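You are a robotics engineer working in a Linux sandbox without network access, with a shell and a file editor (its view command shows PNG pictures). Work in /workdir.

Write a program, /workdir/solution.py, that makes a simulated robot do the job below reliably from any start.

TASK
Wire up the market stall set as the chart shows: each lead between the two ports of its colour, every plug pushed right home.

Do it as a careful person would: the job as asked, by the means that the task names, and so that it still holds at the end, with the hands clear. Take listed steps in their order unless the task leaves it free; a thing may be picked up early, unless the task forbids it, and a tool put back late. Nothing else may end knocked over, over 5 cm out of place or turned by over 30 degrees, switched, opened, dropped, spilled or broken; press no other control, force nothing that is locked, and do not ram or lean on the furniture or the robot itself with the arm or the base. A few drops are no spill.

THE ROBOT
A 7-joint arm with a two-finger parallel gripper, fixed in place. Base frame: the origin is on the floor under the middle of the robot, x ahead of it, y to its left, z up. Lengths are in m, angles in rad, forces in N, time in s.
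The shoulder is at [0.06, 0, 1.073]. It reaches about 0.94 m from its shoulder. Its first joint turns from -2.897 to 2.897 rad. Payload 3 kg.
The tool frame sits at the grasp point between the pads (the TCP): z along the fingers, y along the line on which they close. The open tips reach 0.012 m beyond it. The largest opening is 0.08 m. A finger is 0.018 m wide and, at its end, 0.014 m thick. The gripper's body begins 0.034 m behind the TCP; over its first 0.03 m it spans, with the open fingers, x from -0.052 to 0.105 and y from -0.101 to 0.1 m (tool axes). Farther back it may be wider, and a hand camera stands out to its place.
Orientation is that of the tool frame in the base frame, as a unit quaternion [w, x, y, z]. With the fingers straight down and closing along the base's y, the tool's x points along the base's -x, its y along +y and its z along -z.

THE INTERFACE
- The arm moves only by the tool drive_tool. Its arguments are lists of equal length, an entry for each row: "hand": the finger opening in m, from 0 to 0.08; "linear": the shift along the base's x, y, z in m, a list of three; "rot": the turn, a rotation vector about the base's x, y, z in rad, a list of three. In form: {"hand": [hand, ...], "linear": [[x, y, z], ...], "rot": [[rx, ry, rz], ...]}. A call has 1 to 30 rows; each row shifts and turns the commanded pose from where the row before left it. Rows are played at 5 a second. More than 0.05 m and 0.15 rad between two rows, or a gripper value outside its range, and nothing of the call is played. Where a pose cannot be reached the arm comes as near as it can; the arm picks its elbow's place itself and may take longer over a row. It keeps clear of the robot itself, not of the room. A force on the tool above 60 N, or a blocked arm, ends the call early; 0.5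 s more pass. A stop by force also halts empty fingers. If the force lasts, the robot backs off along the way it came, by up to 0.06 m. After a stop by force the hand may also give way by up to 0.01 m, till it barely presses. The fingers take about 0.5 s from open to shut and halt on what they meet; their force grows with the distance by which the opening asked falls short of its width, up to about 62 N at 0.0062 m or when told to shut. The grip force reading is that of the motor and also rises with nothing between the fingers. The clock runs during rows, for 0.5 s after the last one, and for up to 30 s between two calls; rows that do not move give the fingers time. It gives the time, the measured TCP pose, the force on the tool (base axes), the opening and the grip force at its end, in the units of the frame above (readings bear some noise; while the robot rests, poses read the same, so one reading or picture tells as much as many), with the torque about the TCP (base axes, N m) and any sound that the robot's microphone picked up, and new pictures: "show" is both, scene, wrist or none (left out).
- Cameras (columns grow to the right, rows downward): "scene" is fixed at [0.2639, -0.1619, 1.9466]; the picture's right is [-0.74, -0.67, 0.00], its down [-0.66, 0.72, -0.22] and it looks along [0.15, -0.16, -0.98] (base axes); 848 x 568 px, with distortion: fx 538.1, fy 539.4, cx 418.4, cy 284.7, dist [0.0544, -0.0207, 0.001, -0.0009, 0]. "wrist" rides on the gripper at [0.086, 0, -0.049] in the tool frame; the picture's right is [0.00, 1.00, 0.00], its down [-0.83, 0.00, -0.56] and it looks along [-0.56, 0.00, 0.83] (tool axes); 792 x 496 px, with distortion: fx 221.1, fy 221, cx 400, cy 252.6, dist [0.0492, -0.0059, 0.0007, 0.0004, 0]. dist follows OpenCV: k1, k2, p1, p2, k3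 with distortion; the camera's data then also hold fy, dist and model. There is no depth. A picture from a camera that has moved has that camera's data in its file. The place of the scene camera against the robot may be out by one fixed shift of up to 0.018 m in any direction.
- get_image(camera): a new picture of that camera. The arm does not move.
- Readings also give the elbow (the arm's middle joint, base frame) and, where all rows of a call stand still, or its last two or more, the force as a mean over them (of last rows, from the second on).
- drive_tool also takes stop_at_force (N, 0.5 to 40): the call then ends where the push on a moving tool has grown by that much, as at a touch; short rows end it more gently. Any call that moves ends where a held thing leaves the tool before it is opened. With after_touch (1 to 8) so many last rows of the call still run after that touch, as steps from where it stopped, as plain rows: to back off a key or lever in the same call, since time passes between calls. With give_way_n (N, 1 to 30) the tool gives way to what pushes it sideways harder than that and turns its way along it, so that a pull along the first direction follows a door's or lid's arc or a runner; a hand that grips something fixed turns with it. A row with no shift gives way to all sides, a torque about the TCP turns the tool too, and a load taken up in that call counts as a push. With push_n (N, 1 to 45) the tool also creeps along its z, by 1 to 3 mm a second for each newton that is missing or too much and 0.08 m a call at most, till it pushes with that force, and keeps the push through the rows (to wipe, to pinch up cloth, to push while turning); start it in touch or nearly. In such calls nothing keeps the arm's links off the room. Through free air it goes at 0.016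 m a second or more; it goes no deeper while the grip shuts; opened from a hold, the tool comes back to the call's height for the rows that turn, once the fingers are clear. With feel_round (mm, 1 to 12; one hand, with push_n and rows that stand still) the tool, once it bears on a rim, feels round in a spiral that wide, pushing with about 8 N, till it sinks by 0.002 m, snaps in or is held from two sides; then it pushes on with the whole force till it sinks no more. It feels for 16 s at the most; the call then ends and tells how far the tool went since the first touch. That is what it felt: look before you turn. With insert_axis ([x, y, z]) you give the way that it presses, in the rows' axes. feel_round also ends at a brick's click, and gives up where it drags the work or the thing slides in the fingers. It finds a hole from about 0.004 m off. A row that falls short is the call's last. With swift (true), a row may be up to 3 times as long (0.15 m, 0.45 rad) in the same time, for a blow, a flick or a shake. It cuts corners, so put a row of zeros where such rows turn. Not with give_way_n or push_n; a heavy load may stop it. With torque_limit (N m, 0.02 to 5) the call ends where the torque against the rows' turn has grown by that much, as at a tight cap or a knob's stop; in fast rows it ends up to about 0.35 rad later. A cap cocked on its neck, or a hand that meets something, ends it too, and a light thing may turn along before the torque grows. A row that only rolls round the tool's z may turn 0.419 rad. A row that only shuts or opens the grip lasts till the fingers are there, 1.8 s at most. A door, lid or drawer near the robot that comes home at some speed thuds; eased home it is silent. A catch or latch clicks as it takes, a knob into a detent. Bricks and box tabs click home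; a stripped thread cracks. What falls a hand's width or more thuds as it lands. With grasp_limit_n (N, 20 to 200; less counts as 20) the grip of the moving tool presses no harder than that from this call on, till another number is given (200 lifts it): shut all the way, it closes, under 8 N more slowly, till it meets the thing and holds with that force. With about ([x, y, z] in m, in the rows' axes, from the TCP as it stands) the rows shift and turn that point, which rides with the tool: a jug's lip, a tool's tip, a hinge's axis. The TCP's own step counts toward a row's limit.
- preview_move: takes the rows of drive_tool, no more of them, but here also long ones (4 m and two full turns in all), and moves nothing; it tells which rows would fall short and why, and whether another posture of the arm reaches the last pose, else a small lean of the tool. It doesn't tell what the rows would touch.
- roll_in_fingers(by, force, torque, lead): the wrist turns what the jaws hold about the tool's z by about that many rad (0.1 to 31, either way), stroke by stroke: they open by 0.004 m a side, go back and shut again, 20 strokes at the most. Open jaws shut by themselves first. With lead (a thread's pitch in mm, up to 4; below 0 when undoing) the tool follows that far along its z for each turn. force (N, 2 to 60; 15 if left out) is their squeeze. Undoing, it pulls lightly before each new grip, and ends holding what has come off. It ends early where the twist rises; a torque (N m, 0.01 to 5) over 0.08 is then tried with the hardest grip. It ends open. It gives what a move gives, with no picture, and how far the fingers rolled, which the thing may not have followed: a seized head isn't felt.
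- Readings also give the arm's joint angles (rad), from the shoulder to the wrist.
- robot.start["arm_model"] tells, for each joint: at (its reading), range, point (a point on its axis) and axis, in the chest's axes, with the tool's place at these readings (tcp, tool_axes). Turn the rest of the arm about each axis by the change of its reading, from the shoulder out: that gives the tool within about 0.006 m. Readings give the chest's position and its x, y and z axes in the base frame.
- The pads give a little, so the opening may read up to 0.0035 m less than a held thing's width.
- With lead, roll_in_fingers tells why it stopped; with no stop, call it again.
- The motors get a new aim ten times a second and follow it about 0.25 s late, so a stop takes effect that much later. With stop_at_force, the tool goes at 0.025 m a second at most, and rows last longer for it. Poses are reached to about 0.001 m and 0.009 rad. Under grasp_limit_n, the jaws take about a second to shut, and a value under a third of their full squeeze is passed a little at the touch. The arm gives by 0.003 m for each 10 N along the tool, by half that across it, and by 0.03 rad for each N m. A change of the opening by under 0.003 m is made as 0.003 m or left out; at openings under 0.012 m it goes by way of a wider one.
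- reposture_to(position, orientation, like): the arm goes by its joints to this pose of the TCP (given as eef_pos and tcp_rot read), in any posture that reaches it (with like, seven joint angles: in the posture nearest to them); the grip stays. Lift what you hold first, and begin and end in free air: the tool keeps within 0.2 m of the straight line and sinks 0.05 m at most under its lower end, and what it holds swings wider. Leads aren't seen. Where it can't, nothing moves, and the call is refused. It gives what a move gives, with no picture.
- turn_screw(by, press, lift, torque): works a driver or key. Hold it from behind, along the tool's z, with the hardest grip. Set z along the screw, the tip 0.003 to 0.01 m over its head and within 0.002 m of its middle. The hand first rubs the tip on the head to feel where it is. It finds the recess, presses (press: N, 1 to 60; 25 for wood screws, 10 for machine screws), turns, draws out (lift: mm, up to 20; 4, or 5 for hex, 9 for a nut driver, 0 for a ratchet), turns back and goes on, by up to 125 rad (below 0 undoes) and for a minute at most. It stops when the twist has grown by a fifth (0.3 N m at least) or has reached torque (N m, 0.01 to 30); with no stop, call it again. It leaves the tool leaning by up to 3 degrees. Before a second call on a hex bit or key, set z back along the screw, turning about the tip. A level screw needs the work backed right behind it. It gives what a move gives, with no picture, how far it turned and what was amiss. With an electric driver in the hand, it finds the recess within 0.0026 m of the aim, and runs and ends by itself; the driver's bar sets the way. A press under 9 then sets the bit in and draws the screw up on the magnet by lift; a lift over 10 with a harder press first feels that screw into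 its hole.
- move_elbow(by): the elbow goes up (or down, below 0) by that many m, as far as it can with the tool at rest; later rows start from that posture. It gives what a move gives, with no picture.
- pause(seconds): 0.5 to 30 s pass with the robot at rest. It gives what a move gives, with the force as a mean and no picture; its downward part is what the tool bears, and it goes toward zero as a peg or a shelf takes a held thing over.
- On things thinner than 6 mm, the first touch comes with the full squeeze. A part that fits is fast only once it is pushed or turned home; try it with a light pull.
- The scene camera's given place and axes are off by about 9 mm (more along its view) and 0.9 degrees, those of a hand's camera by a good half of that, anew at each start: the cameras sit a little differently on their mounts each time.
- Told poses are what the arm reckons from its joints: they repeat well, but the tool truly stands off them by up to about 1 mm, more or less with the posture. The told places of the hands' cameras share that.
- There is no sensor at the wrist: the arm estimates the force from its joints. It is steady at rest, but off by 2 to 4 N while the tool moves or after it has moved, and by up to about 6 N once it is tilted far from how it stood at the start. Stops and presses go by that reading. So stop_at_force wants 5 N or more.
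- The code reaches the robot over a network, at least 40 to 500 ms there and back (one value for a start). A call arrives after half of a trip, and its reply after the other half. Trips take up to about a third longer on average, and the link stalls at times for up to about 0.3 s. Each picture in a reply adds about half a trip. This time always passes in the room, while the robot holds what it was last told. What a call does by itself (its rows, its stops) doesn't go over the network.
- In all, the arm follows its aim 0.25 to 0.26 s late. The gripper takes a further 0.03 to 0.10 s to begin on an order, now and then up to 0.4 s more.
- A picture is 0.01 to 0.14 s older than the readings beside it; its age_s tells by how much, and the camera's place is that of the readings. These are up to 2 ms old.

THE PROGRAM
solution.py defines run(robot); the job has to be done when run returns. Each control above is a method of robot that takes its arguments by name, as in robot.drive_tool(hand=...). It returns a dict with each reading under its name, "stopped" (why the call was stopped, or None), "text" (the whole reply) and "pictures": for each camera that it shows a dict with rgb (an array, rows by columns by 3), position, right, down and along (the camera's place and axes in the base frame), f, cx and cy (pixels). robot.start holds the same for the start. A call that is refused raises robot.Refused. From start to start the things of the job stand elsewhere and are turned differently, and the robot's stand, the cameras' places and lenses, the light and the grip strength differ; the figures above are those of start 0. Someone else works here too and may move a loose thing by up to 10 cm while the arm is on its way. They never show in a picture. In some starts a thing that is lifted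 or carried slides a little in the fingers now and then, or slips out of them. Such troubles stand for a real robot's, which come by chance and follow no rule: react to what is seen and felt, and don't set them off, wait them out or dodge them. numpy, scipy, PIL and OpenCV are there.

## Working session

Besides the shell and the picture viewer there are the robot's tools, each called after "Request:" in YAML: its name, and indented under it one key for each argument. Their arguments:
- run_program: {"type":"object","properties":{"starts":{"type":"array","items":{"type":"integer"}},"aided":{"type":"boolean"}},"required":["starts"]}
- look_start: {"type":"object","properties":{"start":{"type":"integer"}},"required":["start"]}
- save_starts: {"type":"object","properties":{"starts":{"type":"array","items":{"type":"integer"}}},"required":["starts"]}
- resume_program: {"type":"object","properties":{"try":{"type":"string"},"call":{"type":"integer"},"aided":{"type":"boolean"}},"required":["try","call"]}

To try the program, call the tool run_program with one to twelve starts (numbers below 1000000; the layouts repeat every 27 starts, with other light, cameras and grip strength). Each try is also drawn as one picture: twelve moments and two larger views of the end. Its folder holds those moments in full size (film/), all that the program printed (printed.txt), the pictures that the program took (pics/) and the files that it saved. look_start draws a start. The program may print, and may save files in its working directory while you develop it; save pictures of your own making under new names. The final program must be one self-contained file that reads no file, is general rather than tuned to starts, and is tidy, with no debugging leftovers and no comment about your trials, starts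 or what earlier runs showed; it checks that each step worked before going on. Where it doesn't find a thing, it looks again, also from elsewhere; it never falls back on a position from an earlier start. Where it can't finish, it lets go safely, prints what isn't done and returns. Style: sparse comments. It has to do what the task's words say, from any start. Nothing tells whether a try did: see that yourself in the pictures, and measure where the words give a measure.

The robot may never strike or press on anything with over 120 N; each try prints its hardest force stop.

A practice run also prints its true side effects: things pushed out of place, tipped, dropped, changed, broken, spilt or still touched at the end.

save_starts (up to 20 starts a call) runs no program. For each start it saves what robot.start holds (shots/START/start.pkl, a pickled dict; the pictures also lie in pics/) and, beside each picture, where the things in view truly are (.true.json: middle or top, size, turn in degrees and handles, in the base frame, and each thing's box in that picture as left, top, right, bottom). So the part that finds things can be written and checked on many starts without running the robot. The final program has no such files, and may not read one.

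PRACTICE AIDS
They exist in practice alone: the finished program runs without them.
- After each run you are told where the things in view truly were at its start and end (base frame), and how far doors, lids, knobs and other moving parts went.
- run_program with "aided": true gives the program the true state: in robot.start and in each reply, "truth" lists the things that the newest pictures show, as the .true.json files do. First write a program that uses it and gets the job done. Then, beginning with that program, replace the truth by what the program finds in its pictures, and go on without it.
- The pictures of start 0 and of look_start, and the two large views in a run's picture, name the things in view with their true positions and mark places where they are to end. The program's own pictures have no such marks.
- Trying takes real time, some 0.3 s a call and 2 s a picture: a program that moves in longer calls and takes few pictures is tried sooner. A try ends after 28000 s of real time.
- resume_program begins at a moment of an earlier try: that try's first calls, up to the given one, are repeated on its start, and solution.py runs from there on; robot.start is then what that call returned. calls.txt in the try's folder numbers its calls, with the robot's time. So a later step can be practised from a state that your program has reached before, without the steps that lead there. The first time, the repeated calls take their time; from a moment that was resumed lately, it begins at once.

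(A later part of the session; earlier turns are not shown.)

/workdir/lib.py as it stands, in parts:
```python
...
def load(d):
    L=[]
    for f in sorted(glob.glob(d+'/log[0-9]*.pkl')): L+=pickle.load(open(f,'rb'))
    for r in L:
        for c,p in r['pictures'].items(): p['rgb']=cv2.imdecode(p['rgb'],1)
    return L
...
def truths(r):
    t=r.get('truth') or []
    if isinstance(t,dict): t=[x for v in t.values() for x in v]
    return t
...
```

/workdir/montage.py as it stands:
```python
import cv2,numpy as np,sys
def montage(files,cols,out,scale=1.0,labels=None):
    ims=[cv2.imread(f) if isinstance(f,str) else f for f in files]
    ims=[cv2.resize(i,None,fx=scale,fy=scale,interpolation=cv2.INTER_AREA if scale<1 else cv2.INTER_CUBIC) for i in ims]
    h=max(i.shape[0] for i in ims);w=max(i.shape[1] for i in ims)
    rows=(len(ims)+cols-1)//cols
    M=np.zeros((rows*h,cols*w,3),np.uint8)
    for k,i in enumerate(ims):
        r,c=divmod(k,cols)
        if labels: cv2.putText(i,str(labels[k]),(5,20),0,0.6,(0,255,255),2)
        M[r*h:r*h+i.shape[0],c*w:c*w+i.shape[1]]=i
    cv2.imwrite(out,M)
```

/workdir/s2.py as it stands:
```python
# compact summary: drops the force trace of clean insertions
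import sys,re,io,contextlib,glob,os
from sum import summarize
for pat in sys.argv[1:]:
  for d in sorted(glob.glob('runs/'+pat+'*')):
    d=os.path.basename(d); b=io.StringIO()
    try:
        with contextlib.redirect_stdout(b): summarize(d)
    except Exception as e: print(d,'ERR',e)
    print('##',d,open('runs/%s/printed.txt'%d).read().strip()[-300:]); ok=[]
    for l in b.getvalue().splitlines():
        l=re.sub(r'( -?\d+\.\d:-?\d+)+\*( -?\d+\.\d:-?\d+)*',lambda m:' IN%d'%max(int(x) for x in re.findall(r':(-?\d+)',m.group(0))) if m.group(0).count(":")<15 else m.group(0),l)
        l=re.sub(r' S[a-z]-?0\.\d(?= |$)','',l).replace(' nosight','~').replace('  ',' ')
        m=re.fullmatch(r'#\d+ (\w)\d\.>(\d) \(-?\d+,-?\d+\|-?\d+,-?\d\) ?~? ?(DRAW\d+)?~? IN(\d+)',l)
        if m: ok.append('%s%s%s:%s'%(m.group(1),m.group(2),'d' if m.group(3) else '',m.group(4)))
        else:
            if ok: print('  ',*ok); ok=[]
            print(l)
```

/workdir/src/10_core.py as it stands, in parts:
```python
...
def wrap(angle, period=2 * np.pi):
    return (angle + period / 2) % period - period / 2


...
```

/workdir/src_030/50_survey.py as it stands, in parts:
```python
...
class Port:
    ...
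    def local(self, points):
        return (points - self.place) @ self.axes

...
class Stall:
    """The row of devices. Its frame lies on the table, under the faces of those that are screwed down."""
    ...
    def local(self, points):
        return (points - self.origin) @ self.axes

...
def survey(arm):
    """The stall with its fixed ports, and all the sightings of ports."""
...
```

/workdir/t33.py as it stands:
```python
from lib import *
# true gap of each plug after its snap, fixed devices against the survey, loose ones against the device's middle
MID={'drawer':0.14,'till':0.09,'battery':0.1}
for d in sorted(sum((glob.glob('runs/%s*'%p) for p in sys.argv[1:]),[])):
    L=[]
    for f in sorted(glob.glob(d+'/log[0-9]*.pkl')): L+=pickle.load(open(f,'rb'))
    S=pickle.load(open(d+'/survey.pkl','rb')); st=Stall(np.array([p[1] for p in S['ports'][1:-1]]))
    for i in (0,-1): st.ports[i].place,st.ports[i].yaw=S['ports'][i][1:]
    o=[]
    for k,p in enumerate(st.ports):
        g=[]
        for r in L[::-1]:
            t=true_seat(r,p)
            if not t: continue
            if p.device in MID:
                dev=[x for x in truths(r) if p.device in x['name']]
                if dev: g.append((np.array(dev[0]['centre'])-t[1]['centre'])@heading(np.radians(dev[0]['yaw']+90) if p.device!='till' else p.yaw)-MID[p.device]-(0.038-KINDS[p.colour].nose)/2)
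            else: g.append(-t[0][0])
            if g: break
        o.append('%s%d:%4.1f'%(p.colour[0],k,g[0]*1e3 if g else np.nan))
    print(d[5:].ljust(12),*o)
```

Request:
run_program:
  starts: [1013,1014,1015,1017,1018,1019,1020,1021]
  aided: true

```text
start 1013: the program ran to its end; ended at 414 s after 249 calls; force stops 0; side effects: none; picture: runs/041_start1013/film.png
truly, at the start (base frame, m): orange lead middle [0.101, 0.742, 0.748]; orange plug middle [0.187, 0.836, 0.752], turned -62.0 degrees; orange plug middle [0.227, 0.76, 0.752], turned -62.0 degrees; blue lead middle [0.291, 0.537, 0.747]; blue plug middle [0.308, 0.659, 0.75], turned -23.0 degrees; blue plug middle [0.387, 0.624, 0.75], turned -23.0 degrees; green lead middle [0.281, 0.398, 0.747]; green plug middle [0.347, 0.505, 0.75], turned -52.0 degrees; green plug middle [0.4, 0.437, 0.75], turned -52.0 degrees; yellow lead middle [0.4, 0.335, 0.748]; yellow plug middle [0.493, 0.422, 0.752], turned -67.0 degrees; yellow plug middle [0.527, 0.343, 0.752], turned -67.0 degrees; red lead middle [0.493, 0.145, 0.748]; red plug middle [0.594, 0.221, 0.751], turned -73.0 degrees; red plug middle [0.619, 0.138, 0.751], turned -73.0 degrees
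truly, at the end (base frame, m): orange lead middle [0.205, 0.708, 0.763]; orange plug middle [0.245, 0.825, 0.785], turned -55.0 degrees; orange plug middle [0.343, 0.743, 0.785], turned -56.0 degrees; blue lead middle [0.307, 0.586, 0.765]; blue plug middle [0.375, 0.693, 0.785], turned -56.0 degrees; blue plug middle [0.439, 0.597, 0.785], turned -56.0 degrees; green lead middle [0.431, 0.409, 0.763]; green plug middle [0.472, 0.547, 0.784], turned -56.0 degrees; green plug middle [0.573, 0.398, 0.785], turned -56.0 degrees; yellow lead middle [0.481, 0.345, 0.763]; yellow plug middle [0.508, 0.499, 0.785], turned -56.0 degrees; yellow plug middle [0.634, 0.312, 0.785], turned -56.0 degrees; red lead middle [0.613, 0.155, 0.764]; red plug middle [0.666, 0.261, 0.785], turned -56.0 degrees; red plug middle [0.738, 0.197, 0.785], turned -47.0 degrees; battery pack middle [0.848, 0.246, 0.829], turned -47.0 degrees

start 1014: the program ran to its end; ended at 464 s after 236 calls; force stops 0; side effects: none; picture: runs/041_start1014/film.png
truly, at the start (base frame, m): orange lead middle [0.721, 0.033, 0.75]; orange plug middle [0.805, -0.063, 0.755], turned -159.0 degrees; orange plug middle [0.724, -0.094, 0.755], turned -159.0 degrees; blue lead middle [0.554, -0.077, 0.75]; blue plug middle [0.675, -0.111, 0.753], turned -126.0 degrees; blue plug middle [0.625, -0.181, 0.753], turned -126.0 degrees; green lead middle [0.449, -0.288, 0.752]; green plug middle [0.529, -0.387, 0.753], turned -164.0 degrees; green plug middle [0.446, -0.411, 0.753], turned -164.0 degrees; yellow lead middle [0.425, -0.132, 0.75]; yellow plug middle [0.496, -0.238, 0.755], turned -166.0 degrees; yellow plug middle [0.412, -0.258, 0.755], turned -166.0 degrees; red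 lead middle [0.179, -0.39, 0.75]; red plug middle [0.303, -0.411, 0.754], turned -119.0 degrees; red plug middle [0.261, -0.486, 0.754], turned -119.0 degrees; stall till middle [0.702, -0.421, 0.877], turned -139.0 degrees
truly, at the end (base frame, m): orange lead middle [0.797, -0.055, 0.766]; orange plug middle [0.928, -0.102, 0.788], turned -139.0 degrees; orange plug middle [0.813, -0.189, 0.788], turned -139.0 degrees; blue lead middle [0.646, -0.178, 0.768]; blue plug middle [0.766, -0.227, 0.788], turned -139.0 degrees; blue plug middle [0.679, -0.302, 0.787], turned -139.0 degrees; green lead middle [0.488, -0.32, 0.766]; green plug middle [0.634, -0.341, 0.788], turned -139.0 degrees; green plug middle [0.497, -0.459, 0.788], turned -139.0 degrees; yellow lead middle [0.435, -0.372, 0.767]; yellow plug middle [0.59, -0.382, 0.788], turned -140.0 degrees; yellow plug middle [0.419, -0.529, 0.788], turned -139.0 degrees; red lead middle [0.253, -0.506, 0.767]; red plug middle [0.373, -0.567, 0.788], turned -139.0 degrees; red plug middle [0.282, -0.624, 0.788], turned -139.0 degrees; stall till middle [0.702, -0.421, 0.877], turned -139.0 degrees

start 1015: the program ran to its end; ended at 404 s after 253 calls; force stops 0; side effects: none; picture: runs/041_start1015/film.png
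truly, at the start (base frame, m): orange lead middle [0.549, 0.432, 0.751]; orange plug middle [0.623, 0.534, 0.755], turned -56.0 degrees; orange plug middle [0.674, 0.463, 0.755], turned -61.0 degrees; blue lead middle [0.537, 0.378, 0.75]; blue plug middle [0.663, 0.392, 0.753], turned -100.0 degrees; blue plug middle [0.641, 0.311, 0.752], turned -103.0 degrees; green lead middle [0.571, 0.119, 0.75]; green plug middle [0.691, 0.157, 0.752], turned -92.0 degrees; green plug middle [0.688, 0.071, 0.752], turned -92.0 degrees; yellow lead middle [0.437, 0.116, 0.748]; yellow plug middle [0.545, 0.183, 0.755], turned -78.0 degrees; yellow plug middle [0.563, 0.099, 0.755], turned -78.0 degrees; red lead middle [0.619, -0.191, 0.75]; red plug middle [0.716, -0.111, 0.753], turned -70.0 degrees; red plug middle [0.745, -0.191, 0.753], turned -70.0 degrees
truly, at the end (base frame, m): orange lead middle [0.599, 0.502, 0.766]; orange plug middle [0.695, 0.598, 0.787], turned -77.0 degrees; orange plug middle [0.725, 0.473, 0.787], turned -85.0 degrees; blue lead middle [0.618, 0.374, 0.769]; blue plug middle [0.728, 0.413, 0.787], turned -85.0 degrees; blue plug middle [0.731, 0.297, 0.787], turned -86.0 degrees; green lead middle [0.636, 0.137, 0.766]; green plug middle [0.735, 0.236, 0.787], turned -86.0 degrees; green plug middle [0.76, 0.059, 0.787], turned -86.0 degrees; yellow lead middle [0.647, 0.056, 0.768]; yellow plug middle [0.741, 0.177, 0.787], turned -86.0 degrees; yellow plug middle [0.771, -0.045, 0.787], turned -85.0 degrees; red lead middle [0.669, -0.175, 0.766]; red plug middle [0.775, -0.105, 0.787], turned -85.0 degrees; red plug middle [0.793, -0.212, 0.787], turned -85.0 degrees; stall till middle [0.84, 0.244, 0.876], turned -86.0 degrees

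start 1017: the program ran to its end; ended at 422 s after 257 calls; force stops 0; side effects: none; picture: runs/041_start1017/film.png
truly, at the start (base frame, m): orange lead middle [0.38, 0.59, 0.747]; orange plug middle [0.5, 0.631, 0.751], turned -91.0 degrees; orange plug middle [0.499, 0.545, 0.751], turned -91.0 degrees; blue lead middle [0.448, 0.517, 0.746]; blue plug middle [0.565, 0.564, 0.749], turned -88.0 degrees; blue plug middle [0.567, 0.478, 0.749], turned -88.0 degrees; green lead middle [0.422, 0.312, 0.746]; green plug middle [0.548, 0.326, 0.749], turned -104.0 degrees; green plug middle [0.527, 0.242, 0.749], turned -104.0 degrees; yellow lead middle [0.45, 0.055, 0.747]; yellow plug middle [0.561, 0.115, 0.751], turned -81.0 degrees; yellow plug middle [0.575, 0.03, 0.751], turned -81.0 degrees; red lead middle [0.361, -0.018, 0.746]; red plug middle [0.48, 0.023, 0.75], turned -91.0 degrees; red plug middle [0.479, -0.063, 0.75], turned -91.0 degrees
truly, at the end (base frame, m): orange lead middle [0.509, 0.589, 0.762]; orange plug middle [0.628, 0.653, 0.784], turned -93.0 degrees; orange plug middle [0.623, 0.517, 0.784], turned -88.0 degrees; blue lead middle [0.511, 0.394, 0.763]; blue plug middle [0.624, 0.457, 0.784], turned -87.0 degrees; blue plug middle [0.629, 0.342, 0.783], turned -88.0 degrees; green lead middle [0.525, 0.185, 0.763]; green plug middle [0.632, 0.282, 0.783], turned -87.0 degrees; green plug middle [0.641, 0.102, 0.784], turned -87.0 degrees; yellow lead middle [0.537, 0.089, 0.761]; yellow plug middle [0.637, 0.221, 0.784], turned -85.0 degrees; yellow plug middle [0.648, -0.003, 0.784], turned -87.0 degrees; red lead middle [0.544, -0.146, 0.763]; red plug middle [0.649, -0.063, 0.783], turned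 -87.0 degrees; red plug middle [0.664, -0.177, 0.784], turned -80.0 degrees; battery pack middle [0.784, -0.197, 0.827], turned -80.0 degrees

start 1018: the program ran to its end; ended at 1063 s after 640 calls; force stops 0; side effects: none; picture: runs/041_start1018/film.png
truly, at the start (base frame, m): orange lead middle [0.387, 0.35, 0.749]; orange plug middle [0.513, 0.366, 0.757], turned -102.0 degrees; orange plug middle [0.495, 0.282, 0.757], turned -103.0 degrees; blue lead middle [0.463, 0.165, 0.752]; blue plug middle [0.59, 0.158, 0.754], turned -113.0 degrees; blue plug middle [0.554, 0.08, 0.754], turned -112.0 degrees; green lead middle [0.466, 0.18, 0.753]; green plug middle [0.582, 0.209, 0.754], turned -97.0 degrees; green plug middle [0.585, 0.124, 0.754], turned -100.0 degrees; yellow lead middle [0.37, -0.124, 0.752]; yellow plug middle [0.467, -0.042, 0.757], turned -70.0 degrees; yellow plug middle [0.497, -0.123, 0.757], turned -70.0 degrees; red lead middle [0.4, -0.319, 0.752]; red plug middle [0.517, -0.271, 0.755], turned -88.0 degrees; red plug middle [0.52, -0.357, 0.755], turned -88.0 degrees
truly, at the end (base frame, m): orange lead middle [0.62, 0.396, 0.768]; orange plug middle [0.749, 0.434, 0.789], turned -106.0 degrees; orange plug middle [0.716, 0.296, 0.789], turned -104.0 degrees; blue lead middle [0.567, 0.149, 0.774]; blue plug middle [0.7, 0.238, 0.79], turned -104.0 degrees; blue plug middle [0.641, 0.11, 0.789], turned -98.0 degrees; green lead middle [0.516, 0.001, 0.769]; green plug middle [0.632, 0.051, 0.789], turned -101.0 degrees; green plug middle [0.617, -0.107, 0.789], turned -104.0 degrees; yellow lead middle [0.499, -0.09, 0.767]; yellow plug middle [0.625, -0.009, 0.789], turned -97.0 degrees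; yellow plug middle [0.594, -0.209, 0.789], turned -105.0 degrees; red lead middle [0.48, -0.308, 0.769]; red plug middle [0.578, -0.267, 0.789], turned -104.0 degrees; red plug middle [0.607, -0.386, 0.789], turned -112.0 degrees; battery pack middle [0.698, -0.466, 0.833], turned -112.0 degrees

start 1019: the program ran to its end; ended at 1215 s after 617 calls; force stops 1, the hardest at 60 N; side effects: none; picture: runs/041_start1019/film.png
truly, at the start (base frame, m): orange lead middle [0.444, 0.516, 0.733]; orange plug middle [0.547, 0.59, 0.738], turned -74.0 degrees; orange plug middle [0.571, 0.508, 0.738], turned -74.0 degrees; blue lead middle [0.506, 0.356, 0.733]; blue plug middle [0.615, 0.419, 0.736], turned -80.0 degrees; blue plug middle [0.63, 0.335, 0.736], turned -80.0 degrees; green lead middle [0.475, 0.165, 0.733]; green plug middle [0.575, 0.242, 0.736], turned -73.0 degrees; green plug middle [0.601, 0.16, 0.736], turned -73.0 degrees; yellow lead middle [0.546, -0.018, 0.734]; yellow plug middle [0.673, 0.0, 0.738], turned -104.0 degrees; yellow plug middle [0.652, -0.084, 0.738], turned -101.0 degrees; red lead middle [0.471, 0.006, 0.733]; red plug middle [0.594, 0.042, 0.737], turned -96.0 degrees; red plug middle [0.586, -0.043, 0.737], turned -95.0 degrees
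truly, at the end (base frame, m): orange lead middle [0.56, 0.525, 0.749]; orange plug middle [0.672, 0.603, 0.771], turned -85.0 degrees; orange plug middle [0.681, 0.469, 0.771], turned -86.0 degrees; blue lead middle [0.573, 0.318, 0.75]; blue plug middle [0.683, 0.408, 0.771], turned -86.0 degrees; blue plug middle [0.686, 0.255, 0.771], turned -73.0 degrees; green lead middle [0.594, 0.111, 0.747]; green plug middle [0.705, 0.197, 0.771], turned -72.0 degrees; green plug middle [0.707, 0.054, 0.77], turned -86.0 degrees; yellow lead middle [0.533, -0.018, 0.739]; yellow plug middle [0.628, 0.118, 0.738], turned -101.0 degrees; yellow plug middle [0.589, -0.176, 0.743], turned -87.0 degrees; red lead middle [0.616, -0.139, 0.755]; red plug middle [0.719, -0.111, 0.77], turned -86.0 degrees; red plug middle [0.735, -0.214, 0.77], turned -80.0 degrees; stall till middle [0.805, 0.229, 0.86], turned -73.0 degrees
Not done: no plug is home in the till's blue port.
Not done: no plug is home in the till's yellow port.
Not done: no plug is home in the modem's yellow port.

start 1020: the program ran to its end; ended at 1034 s after 555 calls; force stops 0; side effects: none; picture: runs/041_start1020/film.png
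truly, at the start (base frame, m): orange lead middle [0.534, 0.43, 0.736]; orange plug middle [0.66, 0.447, 0.741], turned -102.0 degrees; orange plug middle [0.642, 0.362, 0.741], turned -102.0 degrees; blue lead middle [0.537, 0.213, 0.736]; blue plug middle [0.615, 0.308, 0.739], turned -64.0 degrees; blue plug middle [0.662, 0.235, 0.739], turned -58.0 degrees; green lead middle [0.539, 0.189, 0.738]; green plug middle [0.667, 0.178, 0.74], turned -119.0 degrees; green plug middle [0.625, 0.103, 0.739], turned -113.0 degrees; yellow lead middle [0.455, -0.057, 0.736]; yellow plug middle [0.571, -0.004, 0.741], turned -85.0 degrees; yellow plug middle [0.578, -0.09, 0.741], turned -85.0 degrees; red lead middle [0.311, -0.109, 0.733]; red plug middle [0.433, -0.076, 0.74], turned -94.0 degrees; red plug middle [0.425, -0.161, 0.74], turned -95.0 degrees
truly, at the end (base frame, m): orange lead middle [0.627, 0.413, 0.752]; orange plug middle [0.755, 0.456, 0.774], turned -100.0 degrees; orange plug middle [0.727, 0.323, 0.774], turned -101.0 degrees; blue lead middle [0.567, 0.26, 0.745]; blue plug middle [0.714, 0.264, 0.773], turned -100.0 degrees; blue plug middle [0.636, 0.176, 0.739], turned -106.0 degrees; green lead middle [0.623, 0.039, 0.753]; green plug middle [0.792, 0.083, 0.773], turned -96.0 degrees; green plug middle [0.649, -0.084, 0.773], turned -102.0 degrees; yellow lead middle [0.613, -0.048, 0.751]; yellow plug middle [0.784, 0.023, 0.773], turned -95.0 degrees; yellow plug middle [0.631, -0.188, 0.774], turned -101.0 degrees; red lead middle [0.494, -0.257, 0.755]; red plug middle [0.619, -0.247, 0.775], turned -101.0 degrees; red plug middle [0.591, -0.333, 0.774], turned -116.0 degrees
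Not done: no plug is home in the till's blue port.
Not done: no plug is home in the till's green port.
Not done: no plug is home in the till's yellow port.

start 1021: the program ran to its end; ended at 411 s after 264 calls; force stops 0; side effects: none; picture: runs/041_start1021/film.png
truly, at the start (base frame, m): orange lead middle [0.14, 0.522, 0.737]; orange plug middle [0.166, 0.647, 0.742], turned -32.0 degrees; orange plug middle [0.239, 0.602, 0.742], turned -32.0 degrees; blue lead middle [0.208, 0.381, 0.737]; blue plug middle [0.279, 0.485, 0.74], turned -54.0 degrees; blue plug middle [0.329, 0.415, 0.74], turned -54.0 degrees; green lead middle [0.491, 0.221, 0.737]; green plug middle [0.457, 0.342, 0.74], turned -4.0 degrees; green plug middle [0.542, 0.335, 0.74], turned -4.0 degrees; yellow lead middle [0.496, 0.128, 0.738]; yellow plug middle [0.487, 0.255, 0.742], turned -16.0 degrees; yellow plug middle [0.57, 0.231, 0.742], turned -16.0 degrees; red lead middle [0.591, 0.046, 0.737]; red plug middle [0.618, 0.169, 0.741], turned -32.0 degrees; red plug middle [0.69, 0.122, 0.741], turned -32.0 degrees
truly, at the end (base frame, m): orange lead middle [0.188, 0.566, 0.753]; orange plug middle [0.226, 0.703, 0.775], turned -35.0 degrees; orange plug middle [0.304, 0.606, 0.775], turned -40.0 degrees; blue lead middle [0.317, 0.442, 0.754]; blue plug middle [0.348, 0.566, 0.774], turned -40.0 degrees; blue plug middle [0.438, 0.493, 0.775], turned -40.0 degrees; green lead middle [0.48, 0.309, 0.754]; green plug middle [0.484, 0.454, 0.775], turned -39.0 degrees; green plug middle [0.619, 0.336, 0.775], turned -40.0 degrees; yellow lead middle [0.545, 0.26, 0.754]; yellow plug middle [0.532, 0.417, 0.775], turned -40.0 degrees; yellow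 plug middle [0.7, 0.269, 0.775], turned -41.0 degrees; red lead middle [0.735, 0.119, 0.753]; red plug middle [0.745, 0.229, 0.774], turned -40.0 degrees; red plug middle [0.861, 0.192, 0.775], turned -56.0 degrees; battery pack middle [0.978, 0.223, 0.819], turned -56.0 degrees
```

```bash
cd /workdir; python s2.py 041 | cut -c1-420; python t33.py 041
```

```text
## 041_start1013 
#18 b0.>3 (-42,192|34,1) D100/Dk4 IN25
   b2:24
#56 o0.>1 (-100,394|-6,2) 1.6:1 3.8:1 5.0:4 7.1:4 8.1:7 8.1:-2 8.0:-4 8.1:-3 So5.9 IN26
   o0:18 r8:23 r9:12 y5:24 y7:21 g6:26 g4d:24
#233 i0 END oobbgygyrr 414.3 240
## 041_start1014 
   o0:21 o1:26 b3:22 b2d:22 r9:21
#118 r0.>8 (-174,-214|47,3) h(1.7 m0.7) IN23
   g6:24 g4:23
#178 y0.>5 (-184,43|-24,1) D5/Dk4 DRAW43~ IN20
   y7:19
#220 i0 END oobbgygyrr 463.9 227
## 041_start1015 
   o1:34 o0:26 b2:26 b3:23 r9:24 r8:37
#145 g0.>6 (-86,-82|-8,2) D100/Dk4 IN29
   g4d:26 y5d:22
#207 y0.>7 (-168,-33|-36,2) D40/b4 SHIFTb [ -67. -133.] touch
   y7:24
#236 i0 END oobbgygyrr 404.0 243
## 041_start1017 
   y7:23 y5:17 r9:27
#81 r0.>8 (-156,-129|75,1 m0.8) D102/c4 touch DRAW72 SHIFTc [-167. -230.]
   r8d:25
#112 g0 !REACH@112 !REACH@113 UNW.>6 (-122,46|-17,4) IN23
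#134 g0.>4 (-90,121|44,2) Dk4/Dk4 IN25
   b3:20 b2:23
#193 o0.>0 (-130,433|18,2) ~~~ L IN18
#218 o0.>1 (-140,205|-59,5) DRAW50 h(2.3 m0.8) IN22
#240 i0 END oobbgygyrr 421.6 247
## 041_start1018 
   o0:23 o1d:26
#68 b0.>2 (-102,151|-10,2) D102/c4 DRAW77 SHIFTc [-217. 150.]
   b2d:29 b3:26 r8:23 r9:24 y7:27 y5:22
#201 g0.>6 (-93,148|0,8) D16/b4 DRAW41 SHIFTb [-136.  48.]
#211 g1.>6 (-114,73|-9,5) D81/c4 DRAW90 SHIFTc [-277.  40.]
   g6:27
#241 g0.>4 (-151,185|70,2) D67/c4 DRAW65 touch SHIFTc [-267. 133.]
#251 g1.>4 (-252,156|59,3) D5/Dk4 DRAW43~~~ L IN22
#274 i0 Sb-4.6(m0.01 0.99) Sb-7.9(m0.16 1.00) Sb4.7(m0.00 1.00) Sb-4.8(m0.14 1.00) Sy0.2(m1.00 0.71) Sr0.1...
   b3:19
#308 b0.>2 (-177,186|42,3) 0.3:2 1.5:5 2.2:8 2.2:9 0.5:4 1.4:6 2.0:7 2.7:9 -0.2:7 -0.1:11 -0.1:6 -0.1:10 -0.4:7 -0.4:9 FAIL SHIFTb [-143. 236.]
#344 b1 !REACH@344 !REACH@345 UNW.>2 (-123,237|26,3) 0.4:6 1.8:6 2.3:10 2.3:10 -0.7:7 -0.6:10 0.7:6 1.5:8 2.3:9 2.3:9 -0.0:6 1.3:8 1.8:13 1.8:13 -0.7:7 -0.7:12 FAIL SHIFTb [-143. 262.]
#385 b2.>2 (-126,264|38,2) 0.2:5 1.1:6 2.1:10 2.1:9 0.2:3 1.2:6 2.1:8 2.2:9 -1.0:7 -1.1:11 -0.9:6 -1.0:9 -0.7:6 -0.7:10 FAIL SHIFTb [-143. 239.]
#421 b3.>2 (-123,239|27,3) 1.0:4 1.3:7 1.8:10 2.8:11 2.8:11 -0.7:7 -0.7:13 0.4:4 1.2:5 1.5:9 1.7:12 1.6:14 -0.6:6 -0.7:10 -0.9:4 -0.9:9 FAIL SHIFTb [-143. 264.]
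#459 b4.>2 (-127,270|40,2) 0.1:5 1.0:7 1.9:10 2.2:11 0.5:4 1.0:6 1.5:10 2.5:11 -1.1:6 -1.2:11 -0.4:7 -0.3:10 -1.0:5 -1.1:10 FAIL SHIFTb [-143. 245.]
#495 b5 !REACH@495 !REACH@496 UNW.>2 (-123,245|28,3) 0.6:5 1.0:8 2.2:9 2.5:11 -0.9:9 0.7:4 1.1:9 1.9:9 2.3:10 -1.1:7 -1.0:11 -1.1:9 FAIL SHIFTb [-143. 270.]
#532 b6.>2 (-128,273|43,2) DRAW52 0.2:4 1.1:5 1.6:9 2.3:9 0.3:5 1.0:6 1.7:8 2.2:10 -0.8:7 -0.8:13 -0.6:7 -0.5:9 -0.9:6 -0.9:12 FAIL SHIFTb [-143. 248.]
#569 b7.>2 (-124,249|30,4) 1.0:4 1.4:6 2.4:7 2.9:10 0.3:4 1.5:6 2.0:9 3.2:10 3.1:7 3.2:-2 3.1:-5 3.1:-4 Sb5.2 IN28
#611 i0 Sy0.1(m1.00 0.71) END oobbgygyrr 1063.0 618
## 041_start1019 Not done: no plug is home in the till's blue port.
Not done: no plug is home in the till's yellow port.
Not done: no plug is home in the modem's yellow port.
#18 r0.>9 (-143,-188|-10,3) D13/b4 SHIFTb [-167. -163.]
   r9d:25 r8:24 g4:23 g6:22 b2:23 b3:23 o1:21 o0:23
#186 y0.>5 (-63,-189|50,1) Dkk4/Dkk4 1.1:1 1.1:7 1.2:11 1.2:19 1.4:2 1.4:9 1.4:16 1.0:0 1.2:3 1.3:11 1.3:13 1.3:20 1.4:1 1.3:8 1.3:11 1.4:19 1.1:1 1.3:4 1.3:11 1.2:18 FAIL SHIFTb [-83. -91.] L L
#230 y1.>5 (-74,-73|26,4) D69/b4 SHIFTb [-92. -23.]
   y5:22
#260 y0 !REACH@260 UNW.>7
#265 y1.>7 (-110,-371|-77,0 m0.5) D129/c4
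#273 y2.>7 (-119,-359|-104,-2 m0.5) Dk35/b27 DRAW48 touch SHIFTb [-161. -384.]
#283 y3.>7 (-142,-363|-37,1 m0.7) D37/Dkkk14 DRAW43 h(3.2 m0.8) 2.7:0 3.2:1 4.6:5 4.7:14 4.7:20 4.7:26 4.8:31 4.8:34 4.7:34 5.3:32 5.2:32 5.1:32 5.5:33 5.1:-1 5.1:0 4.2:-0 FAIL SHIFTb [-229. -363.]
#313 y4 !REACH@313 UNW.>7 (-217,-356|-62,0 m0.6) D126/b38 DRAW32 SHIFTb [-142. -381.]
#326 y5.>7 (-147,-378|-28,-13 m0.6) D69/b11 !STOP60@330 DRAW31 SHIFTb [ -92. -379.]
#336 y6.>7 (-101,-378|-10,-7 m0.6) D35/b4 SHIFTb [ -92. -428.]
#345 y7.>7 (-107,-400|-26,-5 m0.6) D59/b17 DRAW31 SHIFTb [ -67. -399.]
#355 i0 Sy-4.7(m0.02 1.00) Sy-4.9(m0.06 1.00) Sy0.0(m0.00 0.00) Sy0.0(m0.00 0.00) Sg0.0(m0.00 0.00) Sg0.0(m0.00 0.00) Sb0.0(m0.00 0.00) Sb0.0(m0.00 0.00) So0.1...
#372 y0........>7 (-78,-396|-11,-1 m0.6) D27/b6 SHIFTb [ -67. -446.]
#388 y1........>7 (-83,-403|-25,-5 m0.6) D25/b5 SHIFTb [ -92. -453.]
#404 y2........>7 (-104,-402|-28,-6 m0.6) D18/b4 SHIFTb [ -67. -427.]
#420 y3........>7 (-83,-410|-23,-2 m0.6) D26/b4 SHIFTb [ -92. -460.]
#436 y4........>7 (-108,-405|-32,-7 m0.7) D29/b10 DRAW31 SHIFTb [ -67. -405.]
#453 y5........>7 (-76,-403|-13,-2 m0.6) D23/b4 SHIFTb [ -67. -453.]
#469 y6........>7 (-84,-405|-24,-5 m0.6) D28/b5 SHIFTb [ -92. -455.]
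#485 y7...>5 (-84,-56|34,3) ~~~~ FAIL SHIFTb [-112. -31.] L L
#503 b0..........
#513 g0..........
#523 i0 Sy-4.9(m0.03 1.00) Sy-4.6(m0.06 1.00) Sy1.8(m0.08 1.00) Sy-5.0(m0.10 1.00) 9.6:9 9.6:14 9.6:24 11.8:23 15.2:21 15.4:20 15.8:19 15.6:22 15.9:21 16.0:18 8.4:8 8.4:15 10.0:20 12.2:21 12.0:22 13.4:22 13.5:23 13.6:21 13.8:21 8.7:9 8.6:15 8.7:24 11.7:21 13.3:24 13.3:24 15.9:20 15.6:19 15.6:18 15.6:19 Sb-2.0(m0.41 1.00) Sb14.5(m0.33 0.29) END oob-g-g-rr 1214.8 591
## 041_start1020 Not done: no plug is home in the till's blue port.
Not done: no plug is home in the till's green port.
Not done: no plug is home in the till's yellow port.
#18 y0.>5 (-107,-36|15,2) ~~ L h(2.2 m0.7) 1.1:0 2.3:1 3.6:3 5.8:3 6.1:12 6.7:14 9.0:17 11.2:19 13.8:19 21.8:5 21.5:-2 21.6:-3 21.6:-4 Sy6.2 7.9:6 10.4:6 13.5:7 16.0:8 15.9:6 Sy6.9 7.6:2 9.6:3 12.8:1 15.3:3 17.4:3 Sy5.9 8.6:6 10.3:6 12.5:7 15.4:9 18.0:6 Sy6.1
#84 y0.>7 (-80,-120|-3,3) h(2.6 m0.7) IN34
#109 r0.>9 (-220,-218|-0,2) ~~ L h(2.9 m0.8) IN23
#128 r0.>8 (-142,-121|47,2) D80/Dkk4 h(1.9 m1.0) IN22
#147 g0.>6 (-71,80|-12,3) h(2.2 m0.9) IN28
#166 g0.>4 (-40,150|41,2) ~~ L h(2.9 m0.9) 1.6:1 2.5:2 3.4:5 5.1:7 7.6:7 10.7:7 12.9:7 12.8:-3 12.1:-1 12.1:1 Sg5.4 3.7:6 6.3:7 9.6:7 12.5:3 Sg4.9 4.2:5 6.5:7 9.4:6 13.0:6 Sg4.9 4.2:6 6.5:5 9.3:6 12.2:5 Sg4.9
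#226 b0.>2 (-118,280|36,2) h(2.5 m0.9) IN29
#248 b0.>3 (-58,216|42,2) -0.2:7 0.6:9 -0.3:8 0.6:10 -0.3:6 0.2:8 -0.3:5 0.4:7 -0.2:5 0.3:8 FAIL SHIFTb [-92. 141.] L L
#282 b1.>3 (-71,139|-10,1) ~ h(2.9 m0.6) FAIL SHIFTb [-92. 114.] L L
#295 b2.>3 (-72,113|-20,1) FAIL SHIFTb [-92. 138.] L L
#307 b3.>3 (-72,136|-11,1) h(1.7 m0.5) FAIL SHIFTb [-93. 111.] L L
#319 b4.>3 (-72,109|-21,1) h(1.8 m0.6) FAIL SHIFTb [-93. 134.] L L
#331 b5.>3 (-72,133|-12,1) h(2.1 m0.6) FAIL SHIFTb [-92. 108.] L L
#343 b6.>3 (-72,107|-21,1) h(2.5 m0.6) FAIL SHIFTb [-92. 132.] L L
#355 b7.>3 (-72,130|-13,1) h(1.9 m0.7) FAIL SHIFTb [-93. 155.] L L
#367 o0 !REACH@367 UNW.>0 (-102,424|-1,2) IN16
   o1:30
#418 i0 Sb-13.6 Sb-10.3(m0.62 1.00) Sb-10.2(m0.68 1.00) Sb-10.3(m0.67 1.00) Sb-10.5(m0.67 1.00) Sg4.9 Sg5.0 5.3:6 7.7:5 10.1:6 12.2:6 Sg4.6 4.9:5 7.0:5 9.5:5 13.2:3 Sg4.6 5.4:6 8.2:4 9.7:7 12.8:7 !REACH@468 UNW Sg4.6 Sy5.2(m0.16 0.12) Sy6.9 Sy7.2 Sy6.8 Sy7.0 Sr2.2
#483 i0 Sy6.2 Sy7.0 Sy7.0 Sy7.1 Sy7.0 Sg4.8 Sg4.5 5.5:6 7.8:8 10.3:8 12.6:7 Sg4.8 4.2:6 6.9:7 9.6:5 12.2:3 Sg4.7 4.6:5 7.0:2 9.4:6 11.7:6 14.1:6 Sg4.1 Sb-16.6(m0.21 1.00) Sb0.0(m0.00 0.10) END oob-??gyrr 1034.2 539
## 041_start1021 
   b2:32 b3:23 o1:26 o0:23 g6:27 g4:24 r9:24
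#167 r0.>8 (-131,-195|57,1) DRAW49 h(-6.4 m0.5) IN30
   y7d:26
#214 y0.>5 (-162,-51|21,4) D61/b4 SHIFTb [-117. -26.]
#223 y1.>5 (-123,-24|40,7) ~~ h(2.7 m0.5) IN22
#247 i0 END oobbgygyrr 410.8 254
041_start1013 o0:-0.3 o1: 0.7 b2: 0.5 b3: 0.8 g4: 1.4 y5: 0.5 g6: 0.5 y7:-0.1 r8:-0.0 r9:-0.1
041_start1014 o0:-0.8 o1: 0.1 b2: 0.0 b3: 0.7 g4: 0.5 y5: 0.2 g6:-0.1 y7:-0.2 r8:-0.3 r9: 0.8
041_start1015 o0:-0.6 o1: 1.0 b2: 1.4 b3: 0.9 g4: 0.8 y5: 0.6 g6:-0.1 y7: 0.2 r8:-0.2 r9: 0.9
041_start1017 o0: 0.2 o1: 0.4 b2: 0.2 b3: 0.9 g4: 0.6 y5: 0.4 g6:-0.0 y7: 0.1 r8: 0.4 r9: 0.7
041_start1018 o0:-0.5 o1: 0.0 b2:-0.1 b3:-0.6 g4: 0.7 y5: 1.9 g6:-0.7 y7:-0.5 r8: 0.1 r9: 0.3
041_start1019 o0:-0.4 o1:-0.1 b2: 0.3 b3: 0.2 g4: 0.5 y5: 2.1 g6: 0.8 y7:14.3 r8: 0.6 r9: 0.9
041_start1020 o0: 0.2 o1:-0.8 b2:-0.9 b3: nan g4: 5.1 y5: 9.0 g6:-0.7 y7: 0.3 r8: 0.0 r9: 0.1
041_start1021 o0: 0.3 o1:-0.0 b2:-0.2 b3: 0.6 g4: 0.5 y5:-0.4 g6:-0.2 y7: 0.6 r8: 0.2 r9: 0.3
```

```bash
cd /workdir && cat > t39.py <<'E'
# timeline of device moves (truth)
from lib import *
for d in sorted(sum((glob.glob('runs/%s*'%p) for p in sys.argv[1:]),[])):
    L=[]
    for f in sorted(glob.glob(d+'/log[0-9]*.pkl')): L+=pickle.load(open(f,'rb'))
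    S=pickle.load(open(d+'/survey.pkl','rb')); st=Stall(np.array([p[1] for p in S['ports'][1:-1]]))
    last={};o={}
    for n,r in enumerate(L):
        for x in truths(r):
            if 'plug' in x['name'] or 'lead' in x['name'] or 'centre' not in x: continue
            p=np.r_[st.local(np.array(x['centre']))*1e3,wrap(x.get('yaw',0)+90-np.degrees(st.yaw),360)]
            k=x['name']
            if k not in last or np.abs(p-last[k]).max()>3:
                o.setdefault(k,[]).append('#%d(%.0f,%.0f,%.0f|%.0f)'%(n,*p)); last[k]=p
    print(d[5:])
    for k,v in o.items():
        if len(v)>1: print('  ',k,*v[:14])
E
python t39.py 041
```

```text
041_start1013
   battery pack #4(124,-379,84|10) #149(129,-378,84|9)
041_start1014
041_start1015
041_start1017
   stall cash drawer #3(151,477,47|-5) #214(154,478,47|-5)
041_start1018
   stall till #1(76,76,129|-5) #247(59,64,129|7) #269(63,66,129|7) #303(67,66,129|6)
   battery pack #5(142,-423,84|-14) #19(150,-429,84|-8)
041_start1019
   stall till #2(90,80,129|0) #357(74,59,129|16) #496(77,62,129|14) #542(82,64,129|14) #559(86,65,129|14) #576(90,66,129|13) #579(95,68,129|13)
041_start1020
   stall till #1(88,81,130|-0) #34(91,81,130|1) #36(99,83,130|3) #50(103,84,130|4) #62(108,85,130|5) #64(112,87,130|6) #75(117,88,130|7) #77(122,89,130|7) #179(127,90,130|7) #181(132,90,130|7) #195(137,90,130|7) #206(142,91,130|6) #208(148,92,130|6) #219(153,92,130|6)
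041_start1021
   battery pack #4(125,-437,84|-24) #17(132,-446,84|-16)
```

View /workdir/runs/041_start1020/film.png

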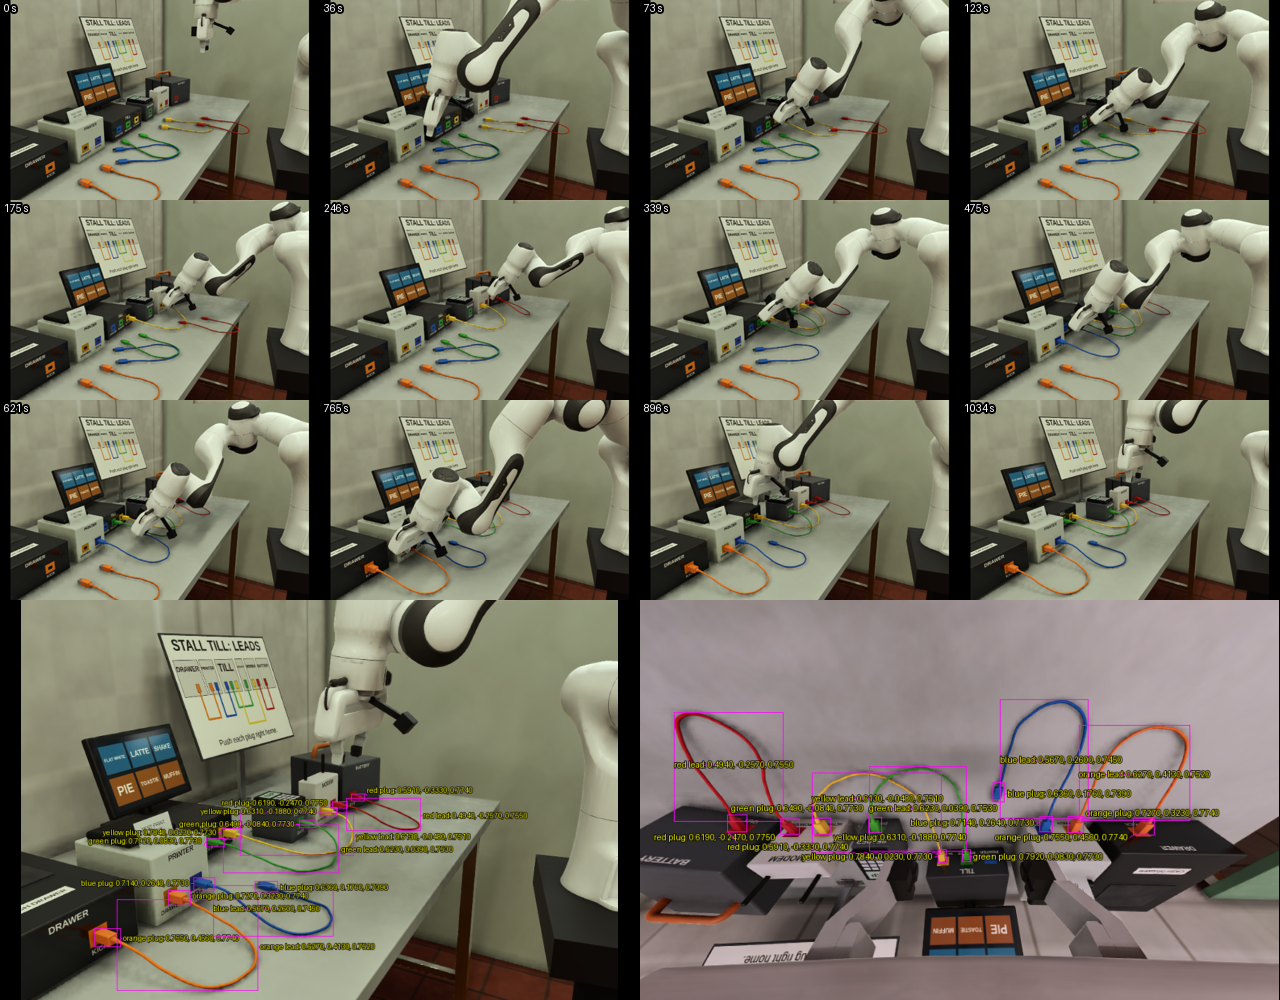

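```bash
cd /workdir && for r in runs/04[01]*; do echo $r $(grep "^cal\|^chart" $r/dbg.txt | cut -c1-130); done; grep "sight\|held" runs/041_start1020/dbg.txt | head -16 | cut -c1-150; cat src/20* src/25*
```

```text
runs/040_start11 chart 3.8268793 10 10 cal [-0.00235879 -0.00224249 0.0011729 -0.00909347 0.00305028 0.00644609] [9, 4, 10, 5, 8, 5, 8, 8, 8, 5] [(117, 95), (0, 45),
runs/041_start1013 chart 4.8942294 10 10 cal [ 0.00056587 0.00059932 -0.00183665 -0.01203484 -0.00480309 -0.003177 ] [5, 4, 9, 9, 8, 8, 4, 7, 8, 5] [(19, 137), (7, 57),
runs/041_start1014 chart 3.127946 10 10 cal [-0.00384005 0.00215871 0.00361394 -0.00472908 -0.00209468 -0.00303852] [7, 3, 6, 8, 7, 9, 5, 7, 8, 7] [(116, 100), (1, 46),
runs/041_start1015 chart 3.4211268 10 10 cal [ 0.00305894 -0.00151557 0.00042583 -0.00520427 -0.00609582 0.00623528] [8, 10, 8, 5, 4, 8, 8, 5, 7, 7] [(33, 144), (220, 10
runs/041_start1017 chart 3.8633857 10 10 cal [ 0.00516211 0.00307158 -0.0012339 0.0038352 -0.00112202 -0.00550005] [9, 7, 3, 8, 6, 4, 7, 5, 7, 7] [(220, 95), (119, 99)
runs/041_start1018 chart 2.087472 9 9 cal [-0.00043626 0.00173899 0.00716697 -0.00628949 0.00497534 -0.00509251] [4, 7, 10, 4, 7, 8, 5, 8, 6] [(24, 145), (225, 104),
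runs/041_start1019 chart 0.92965114 10 10 cal [ 0.00230125 0.00141678 0.00181518 0.00024539 -0.00237342 0.00193473] [9, 4, 8, 5, 8, 6, 8, 9, 8, 6] [(218, 99), (2, 46),
runs/041_start1020 chart 3.783289 10 10 cal [-0.00396832 0.00433655 -0.00513848 -0.00529136 0.00469428 0.00520774] [7, 4, 5, 7, 7, 6, 7, 8, 3, 5] [(113, 92), (-2, 50),
runs/041_start1021 chart 2.670993 10 10 cal [-0.00195051 0.00159118 0.00106085 0.00336953 -0.00470879 0.00095736] [5, 8, 7, 8, 8, 8, 5, 4, 6, 5] [(8, 52), (46, 150),
  sight [] [[-3.7, -1.2, 2.7]]
  sight [] [[-5.3, 1.1, 3.2]]
  held [-0.03 -0.19  2.21] [-0. -0.] 0.7
  sight [[-0.7, 1.89], [-0.98, 1.6], [-1.46, 1.44]] [[3.5, -1.7, 0.7]]
  held [-0.03 -0.47  2.58] [-0.1 -0.2] 0.68
  sight [] [[-3.0, -0.6, 2.5]]
  sight [] [[-1.5, -2.2, 2.0]]
  held [ 0.06 -0.53  2.86] [0.  1.9] 0.76
  sight [[-1.49, 1.55], [-2.08, 0.99]] [[5.3, -2.7, -0.1]]
  held [-0.02 -0.36  1.94] [0.2 0.6] 0.97
  sight [[-0.58, 1.44]] [[-1.2, -0.3, 1.8]]
  held [ 0.04 -0.47  2.22] [-0.2 -0.5] 0.88
  sight [] [[-11.1, -1.3, 1.5]]
  sight [] [[-10.6, 0.7, 1.3]]
  held [ 0.04 -0.5   2.9 ] [-0.3  0.1] 0.86
  sight [[-1.04, 2.81], [-0.79, 2.64]] [[5.2, 0.6, 1.1]]
# ---------------------------------------------------------------- ports

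PATCH = np.array([0.0, 0.030, 0.026])
SQUARE = np.array([[0, 1, 1], [0, -1, 1], [0, -1, -1], [0, 1, -1]]) / 2.0
PORT_HUES = [(-60, 78), (78, 180), (180, 280)]


def edge_offsets(image, uv, normal, reach):
    """How far out along the normals an image falls from 1 to 0, and its values either side."""
    steps = np.arange(-reach, reach + 0.01, 0.25)
    profile = sample(image, uv[:, None] + steps[:, None] * normal[:, None])
    inner, outer = profile[:, :3].mean(1), profile[:, -3:].mean(1)
    share = (profile - outer[:, None]) / np.maximum(inner - outer, 0.2)[:, None]
    return np.clip((share - 0.2) / 0.6, 0, 1).sum(1) * 0.25 - reach - 0.125, inner, outer


def sharpen_quad(view, quad):
    middle = quad.mean(0)
    ring = np.r_[quad, (quad + np.roll(quad, 1, 0)) / 2] - middle
    colour, ground = (np.median(sample(view.rgb, middle + out * ring), 0) for out in (0.7, 1.35))
    image = contrast(view.rgb, colour, ground + 40)
    for _ in range(3):
        lines = []
        sides = np.linalg.norm(quad - np.roll(quad, -1, 0), axis=1)
        if sides.min() < 5:
            return None
        for a, b, length in zip(quad, np.roll(quad, -1, 0), sides):
            normal = np.array([b[1] - a[1], a[0] - b[0]]) / length
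            depth = normal @ (a - quad.mean(0))
            normal *= np.sign(depth)
            uv = a + np.linspace(0.18, 0.82, max(6, int(length * 0.7)))[:, None] * (b - a)
            reach = np.clip(np.round(abs(depth) * 1.6) / 4, 2, 4)
            n = view.to_plane(uv + edge_offsets(image, uv, normal[None], reach)[0][:, None] * normal)
            across = np.linalg.svd(n - n.mean(0), full_matrices=False)[2][1]
            if np.std(n @ across) * view.focal[0] > 0.35:
                return None
            lines.append([*across, -across @ n.mean(0)])
        corners = np.cross(np.roll(lines, 1, 0), lines)
        if np.abs(corners[:, 2]).min() < 0.2:
            return None
        quad = view.to_pixels(corners[:, :2] / corners[:, 2:])
    return quad


def patch_corners(pose):
    return pose[:3] + (PATCH * SQUARE) @ frame(pose[3]).T


def measure_patch(view, quad):
    rays = view.rays(quad)
    rays /= np.linalg.norm(rays, axis=1, keepdims=True)
    yaw = bearing(rays.mean(0))
    local = rays @ frame(yaw)
    by_side = np.argsort(local[:, 1] / local[:, 0])
    right, left = (sorted(pair, key=lambda i: local[i, 2]) for pair in (by_side[:2], by_side[2:]))
    quad = quad[[left[1], right[1], right[0], left[0]]]
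    guess = view.place + rays.mean(0) * PATCH[1] * 1.2 / np.linalg.norm(rays[0] - rays[2])
    fit = least_squares(lambda x: (view.project(patch_corners(x)) - quad).ravel(), [*guess, yaw],
                        x_scale=[0.01, 0.01, 0.01, 0.3], max_nfev=30)
    size = np.sqrt(cv2.contourArea(np.float32(quad)))
    if np.abs(fit.fun).max() > 0.5 + 0.02 * size:
        return None
    up, side = np.mgrid[-0.009:0.00901:0.0005, -0.011:0.01101:0.0005]
    uv = view.project(fit.x[:3] + np.stack([0 * up, side, up], -1) @ frame(fit.x[3]).T)
    hsv = sample(view.hsv, uv)
    rim = (np.abs(up) > 0.0075) | (np.abs(side) > 0.0095)
    chroma = hsv[..., 1] * hsv[..., 2]
    dark = np.clip(1 - chroma / np.median(chroma[rim]), 0, 1)
    if dark[np.hypot(up, side) < 0.0015].mean() < 0.25:
        return None
    return {"hue": np.median(hsv[..., 0][rim]), "hole": dark[~rim].sum() * 0.25, "quad": quad, "size": size,
            "pose": fit.x, "view": view}


def find_patches(view):
    """Upright coloured patches with a dark hole in the middle."""
    found = []
    for hues in PORT_HUES:
        for contour in cv2.findContours(view.mask(hues, 0.38, 6), cv2.RETR_EXTERNAL, cv2.CHAIN_APPROX_SIMPLE)[0]:
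            hull = cv2.convexHull(contour)
            area = cv2.contourArea(hull)
            if not 70 < area < 12000 or cv2.contourArea(contour) < 0.75 * area or len(hull) < 4:
                continue
            quad = cv2.approxPolyN(hull.astype(np.float32), 4).reshape(-1, 2).astype(float)
            quad = sharpen_quad(view, quad) if len(quad) == 4 and view.shows(quad, 5).all() else None
            found.append(None if quad is None else measure_patch(view, quad))
    return [patch for patch in found if patch]


def group_patches(patches, level):
    """Sightings of one port together; what is far above the table is no port."""
    groups = []
    for patch in sorted(patches, key=lambda p: np.linalg.norm(p["pose"][:3] - p["view"].place)):
        place = patch["pose"][:3]
        if abs(place[2] - level - PORT_HEIGHT) > 0.05 or np.linalg.norm(place - patch["view"].place) > 0.48:
            continue
        gaps = [np.linalg.norm(group[0]["pose"][:3] - place) for group in groups]
        if min(gaps, default=1) < 0.028:
            groups[int(np.argmin(gaps))].append(patch)
        elif min(gaps, default=1) > 0.042:
            groups.append([patch])
    return groups


# the middles of the pads in the tool frame when the hand is wide open
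PADS = np.array([[0.0003, 0.045, 0.0017], [0.0003, -0.045, 0.0017]])


def find_pads(views, near):
    """The pixels of the open fingers' black pads, which are all that stays dark from view to view."""
    grey = np.max([cv2.cvtColor(view.rgb, cv2.COLOR_RGB2GRAY) for view in views], 0)
    around = lattice(range(-45, 46), range(-45, 46))
    dark, pale = np.percentile(sample(grey, near[:, None] + around), [8, 55])
    _, _, stats, middles = cv2.connectedComponentsWithStats(
        cv2.morphologyEx(np.uint8(grey < 0.62 * dark + 0.38 * pale), cv2.MORPH_OPEN, disc(2)))
    middles = middles[(stats[:, 4] > 1000) & (stats[:, 4] < 5000)]
    gaps = np.linalg.norm(middles[None] - near[:, None], axis=2)
    return middles[gaps.argmin(1)] if gaps.min(1, initial=99).max() < 60 else None


def adjust(groups, lens, mount=None):
    """Port poses from all their sightings. Given the camera's shift for each turn on its mount, that is found too."""
    patches = [patch for group in groups for patch in group]
    owner = np.repeat(np.arange(len(groups)), [len(group) for group in groups])
    places = np.array([p["view"].told_place for p in patches])
    axes = np.array([p["view"].told_axes for p in patches])
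    quads = np.array([p["quad"] for p in patches])
    outward = np.sign(quads - quads.mean(1, keepdims=True))

    def misfit(x):
        error = x[:6] if mount else lens.error
        ports = x[6:].reshape(-1, 5)
        corners = np.array([patch_corners(port) for port in ports])[owner]
        c = (np.einsum("nkj,nji->nki", corners - places[:, None], axes) - error[:3]) @ turn(error[3:])
        off = patches[0]["view"].to_pixels(c[..., :2] / c[..., 2:]) + outward * ports[owner, 4, None, None] - quads
        shift = off.mean(1, keepdims=True)
        astray = np.tile(x[:3] - mount(x[3:6]), 25) * 200 if mount else []
        adjust.off = off  #DBG
        return np.r_[shift.ravel(), 0.7 * (off - shift).ravel(), 10 * x[:6], 0.3 * ports[:, 4], astray]

    guess = np.r_[lens.error, np.ravel([[*group[0]["pose"], 0] for group in groups])]
    x = least_squares(misfit, guess, loss="soft_l1", f_scale=0.3, x_scale="jac", max_nfev=40).x
    if mount:
        lens.error = np.r_[mount(x[3:6]), x[3:6]]
        adjust.free = x[:3] - lens.error[:3]  #DBG
    return x[6:].reshape(-1, 5)[:, :4]


def calibrate(arm, views, groups):
    """Finds how the camera sits on its mount: its turn by the ports, its shift by the fingers."""
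    view = views[-1]
    pads = arm.place + PADS @ arm.axes.T
    seen = find_pads(views, view.project(pads))
    if seen is None or not groups:
        return False
    pads = (pads - view.told_place) @ view.told_axes
    seen = np.column_stack([view.to_plane(seen), [1, 1]])

    def mount(twist):
        rays = seen @ turn(twist).T
        rays /= rays[:, 2:]
        return pads.mean(0) - rays.mean(0) * np.ptp(pads[:, 0]) / np.ptp(rays[:, 0])

    adjust(groups, arm.lens, mount)
    return True


def unlikeness(group, colour):
    """Print and light shift a port's hue a good deal, so the size of its hole counts as well."""
    near = group[:3]
    hue, hole = np.median([p["hue"] for p in near]), np.median([p["hole"] for p in near])
    return ((hue - KINDS[colour].hue) / 14) ** 2 + ((hole - KINDS[colour].hole) / 16) ** 2


def row_frame(points):
    """Middle and heading of a row of points; the heading points across it, away from the robot."""
    middle = points.mean(0)
    across = np.linalg.svd((points - middle)[:, :2], full_matrices=False)[2][1]
    return middle, bearing(across * np.sign(across @ middle[:2]))
```

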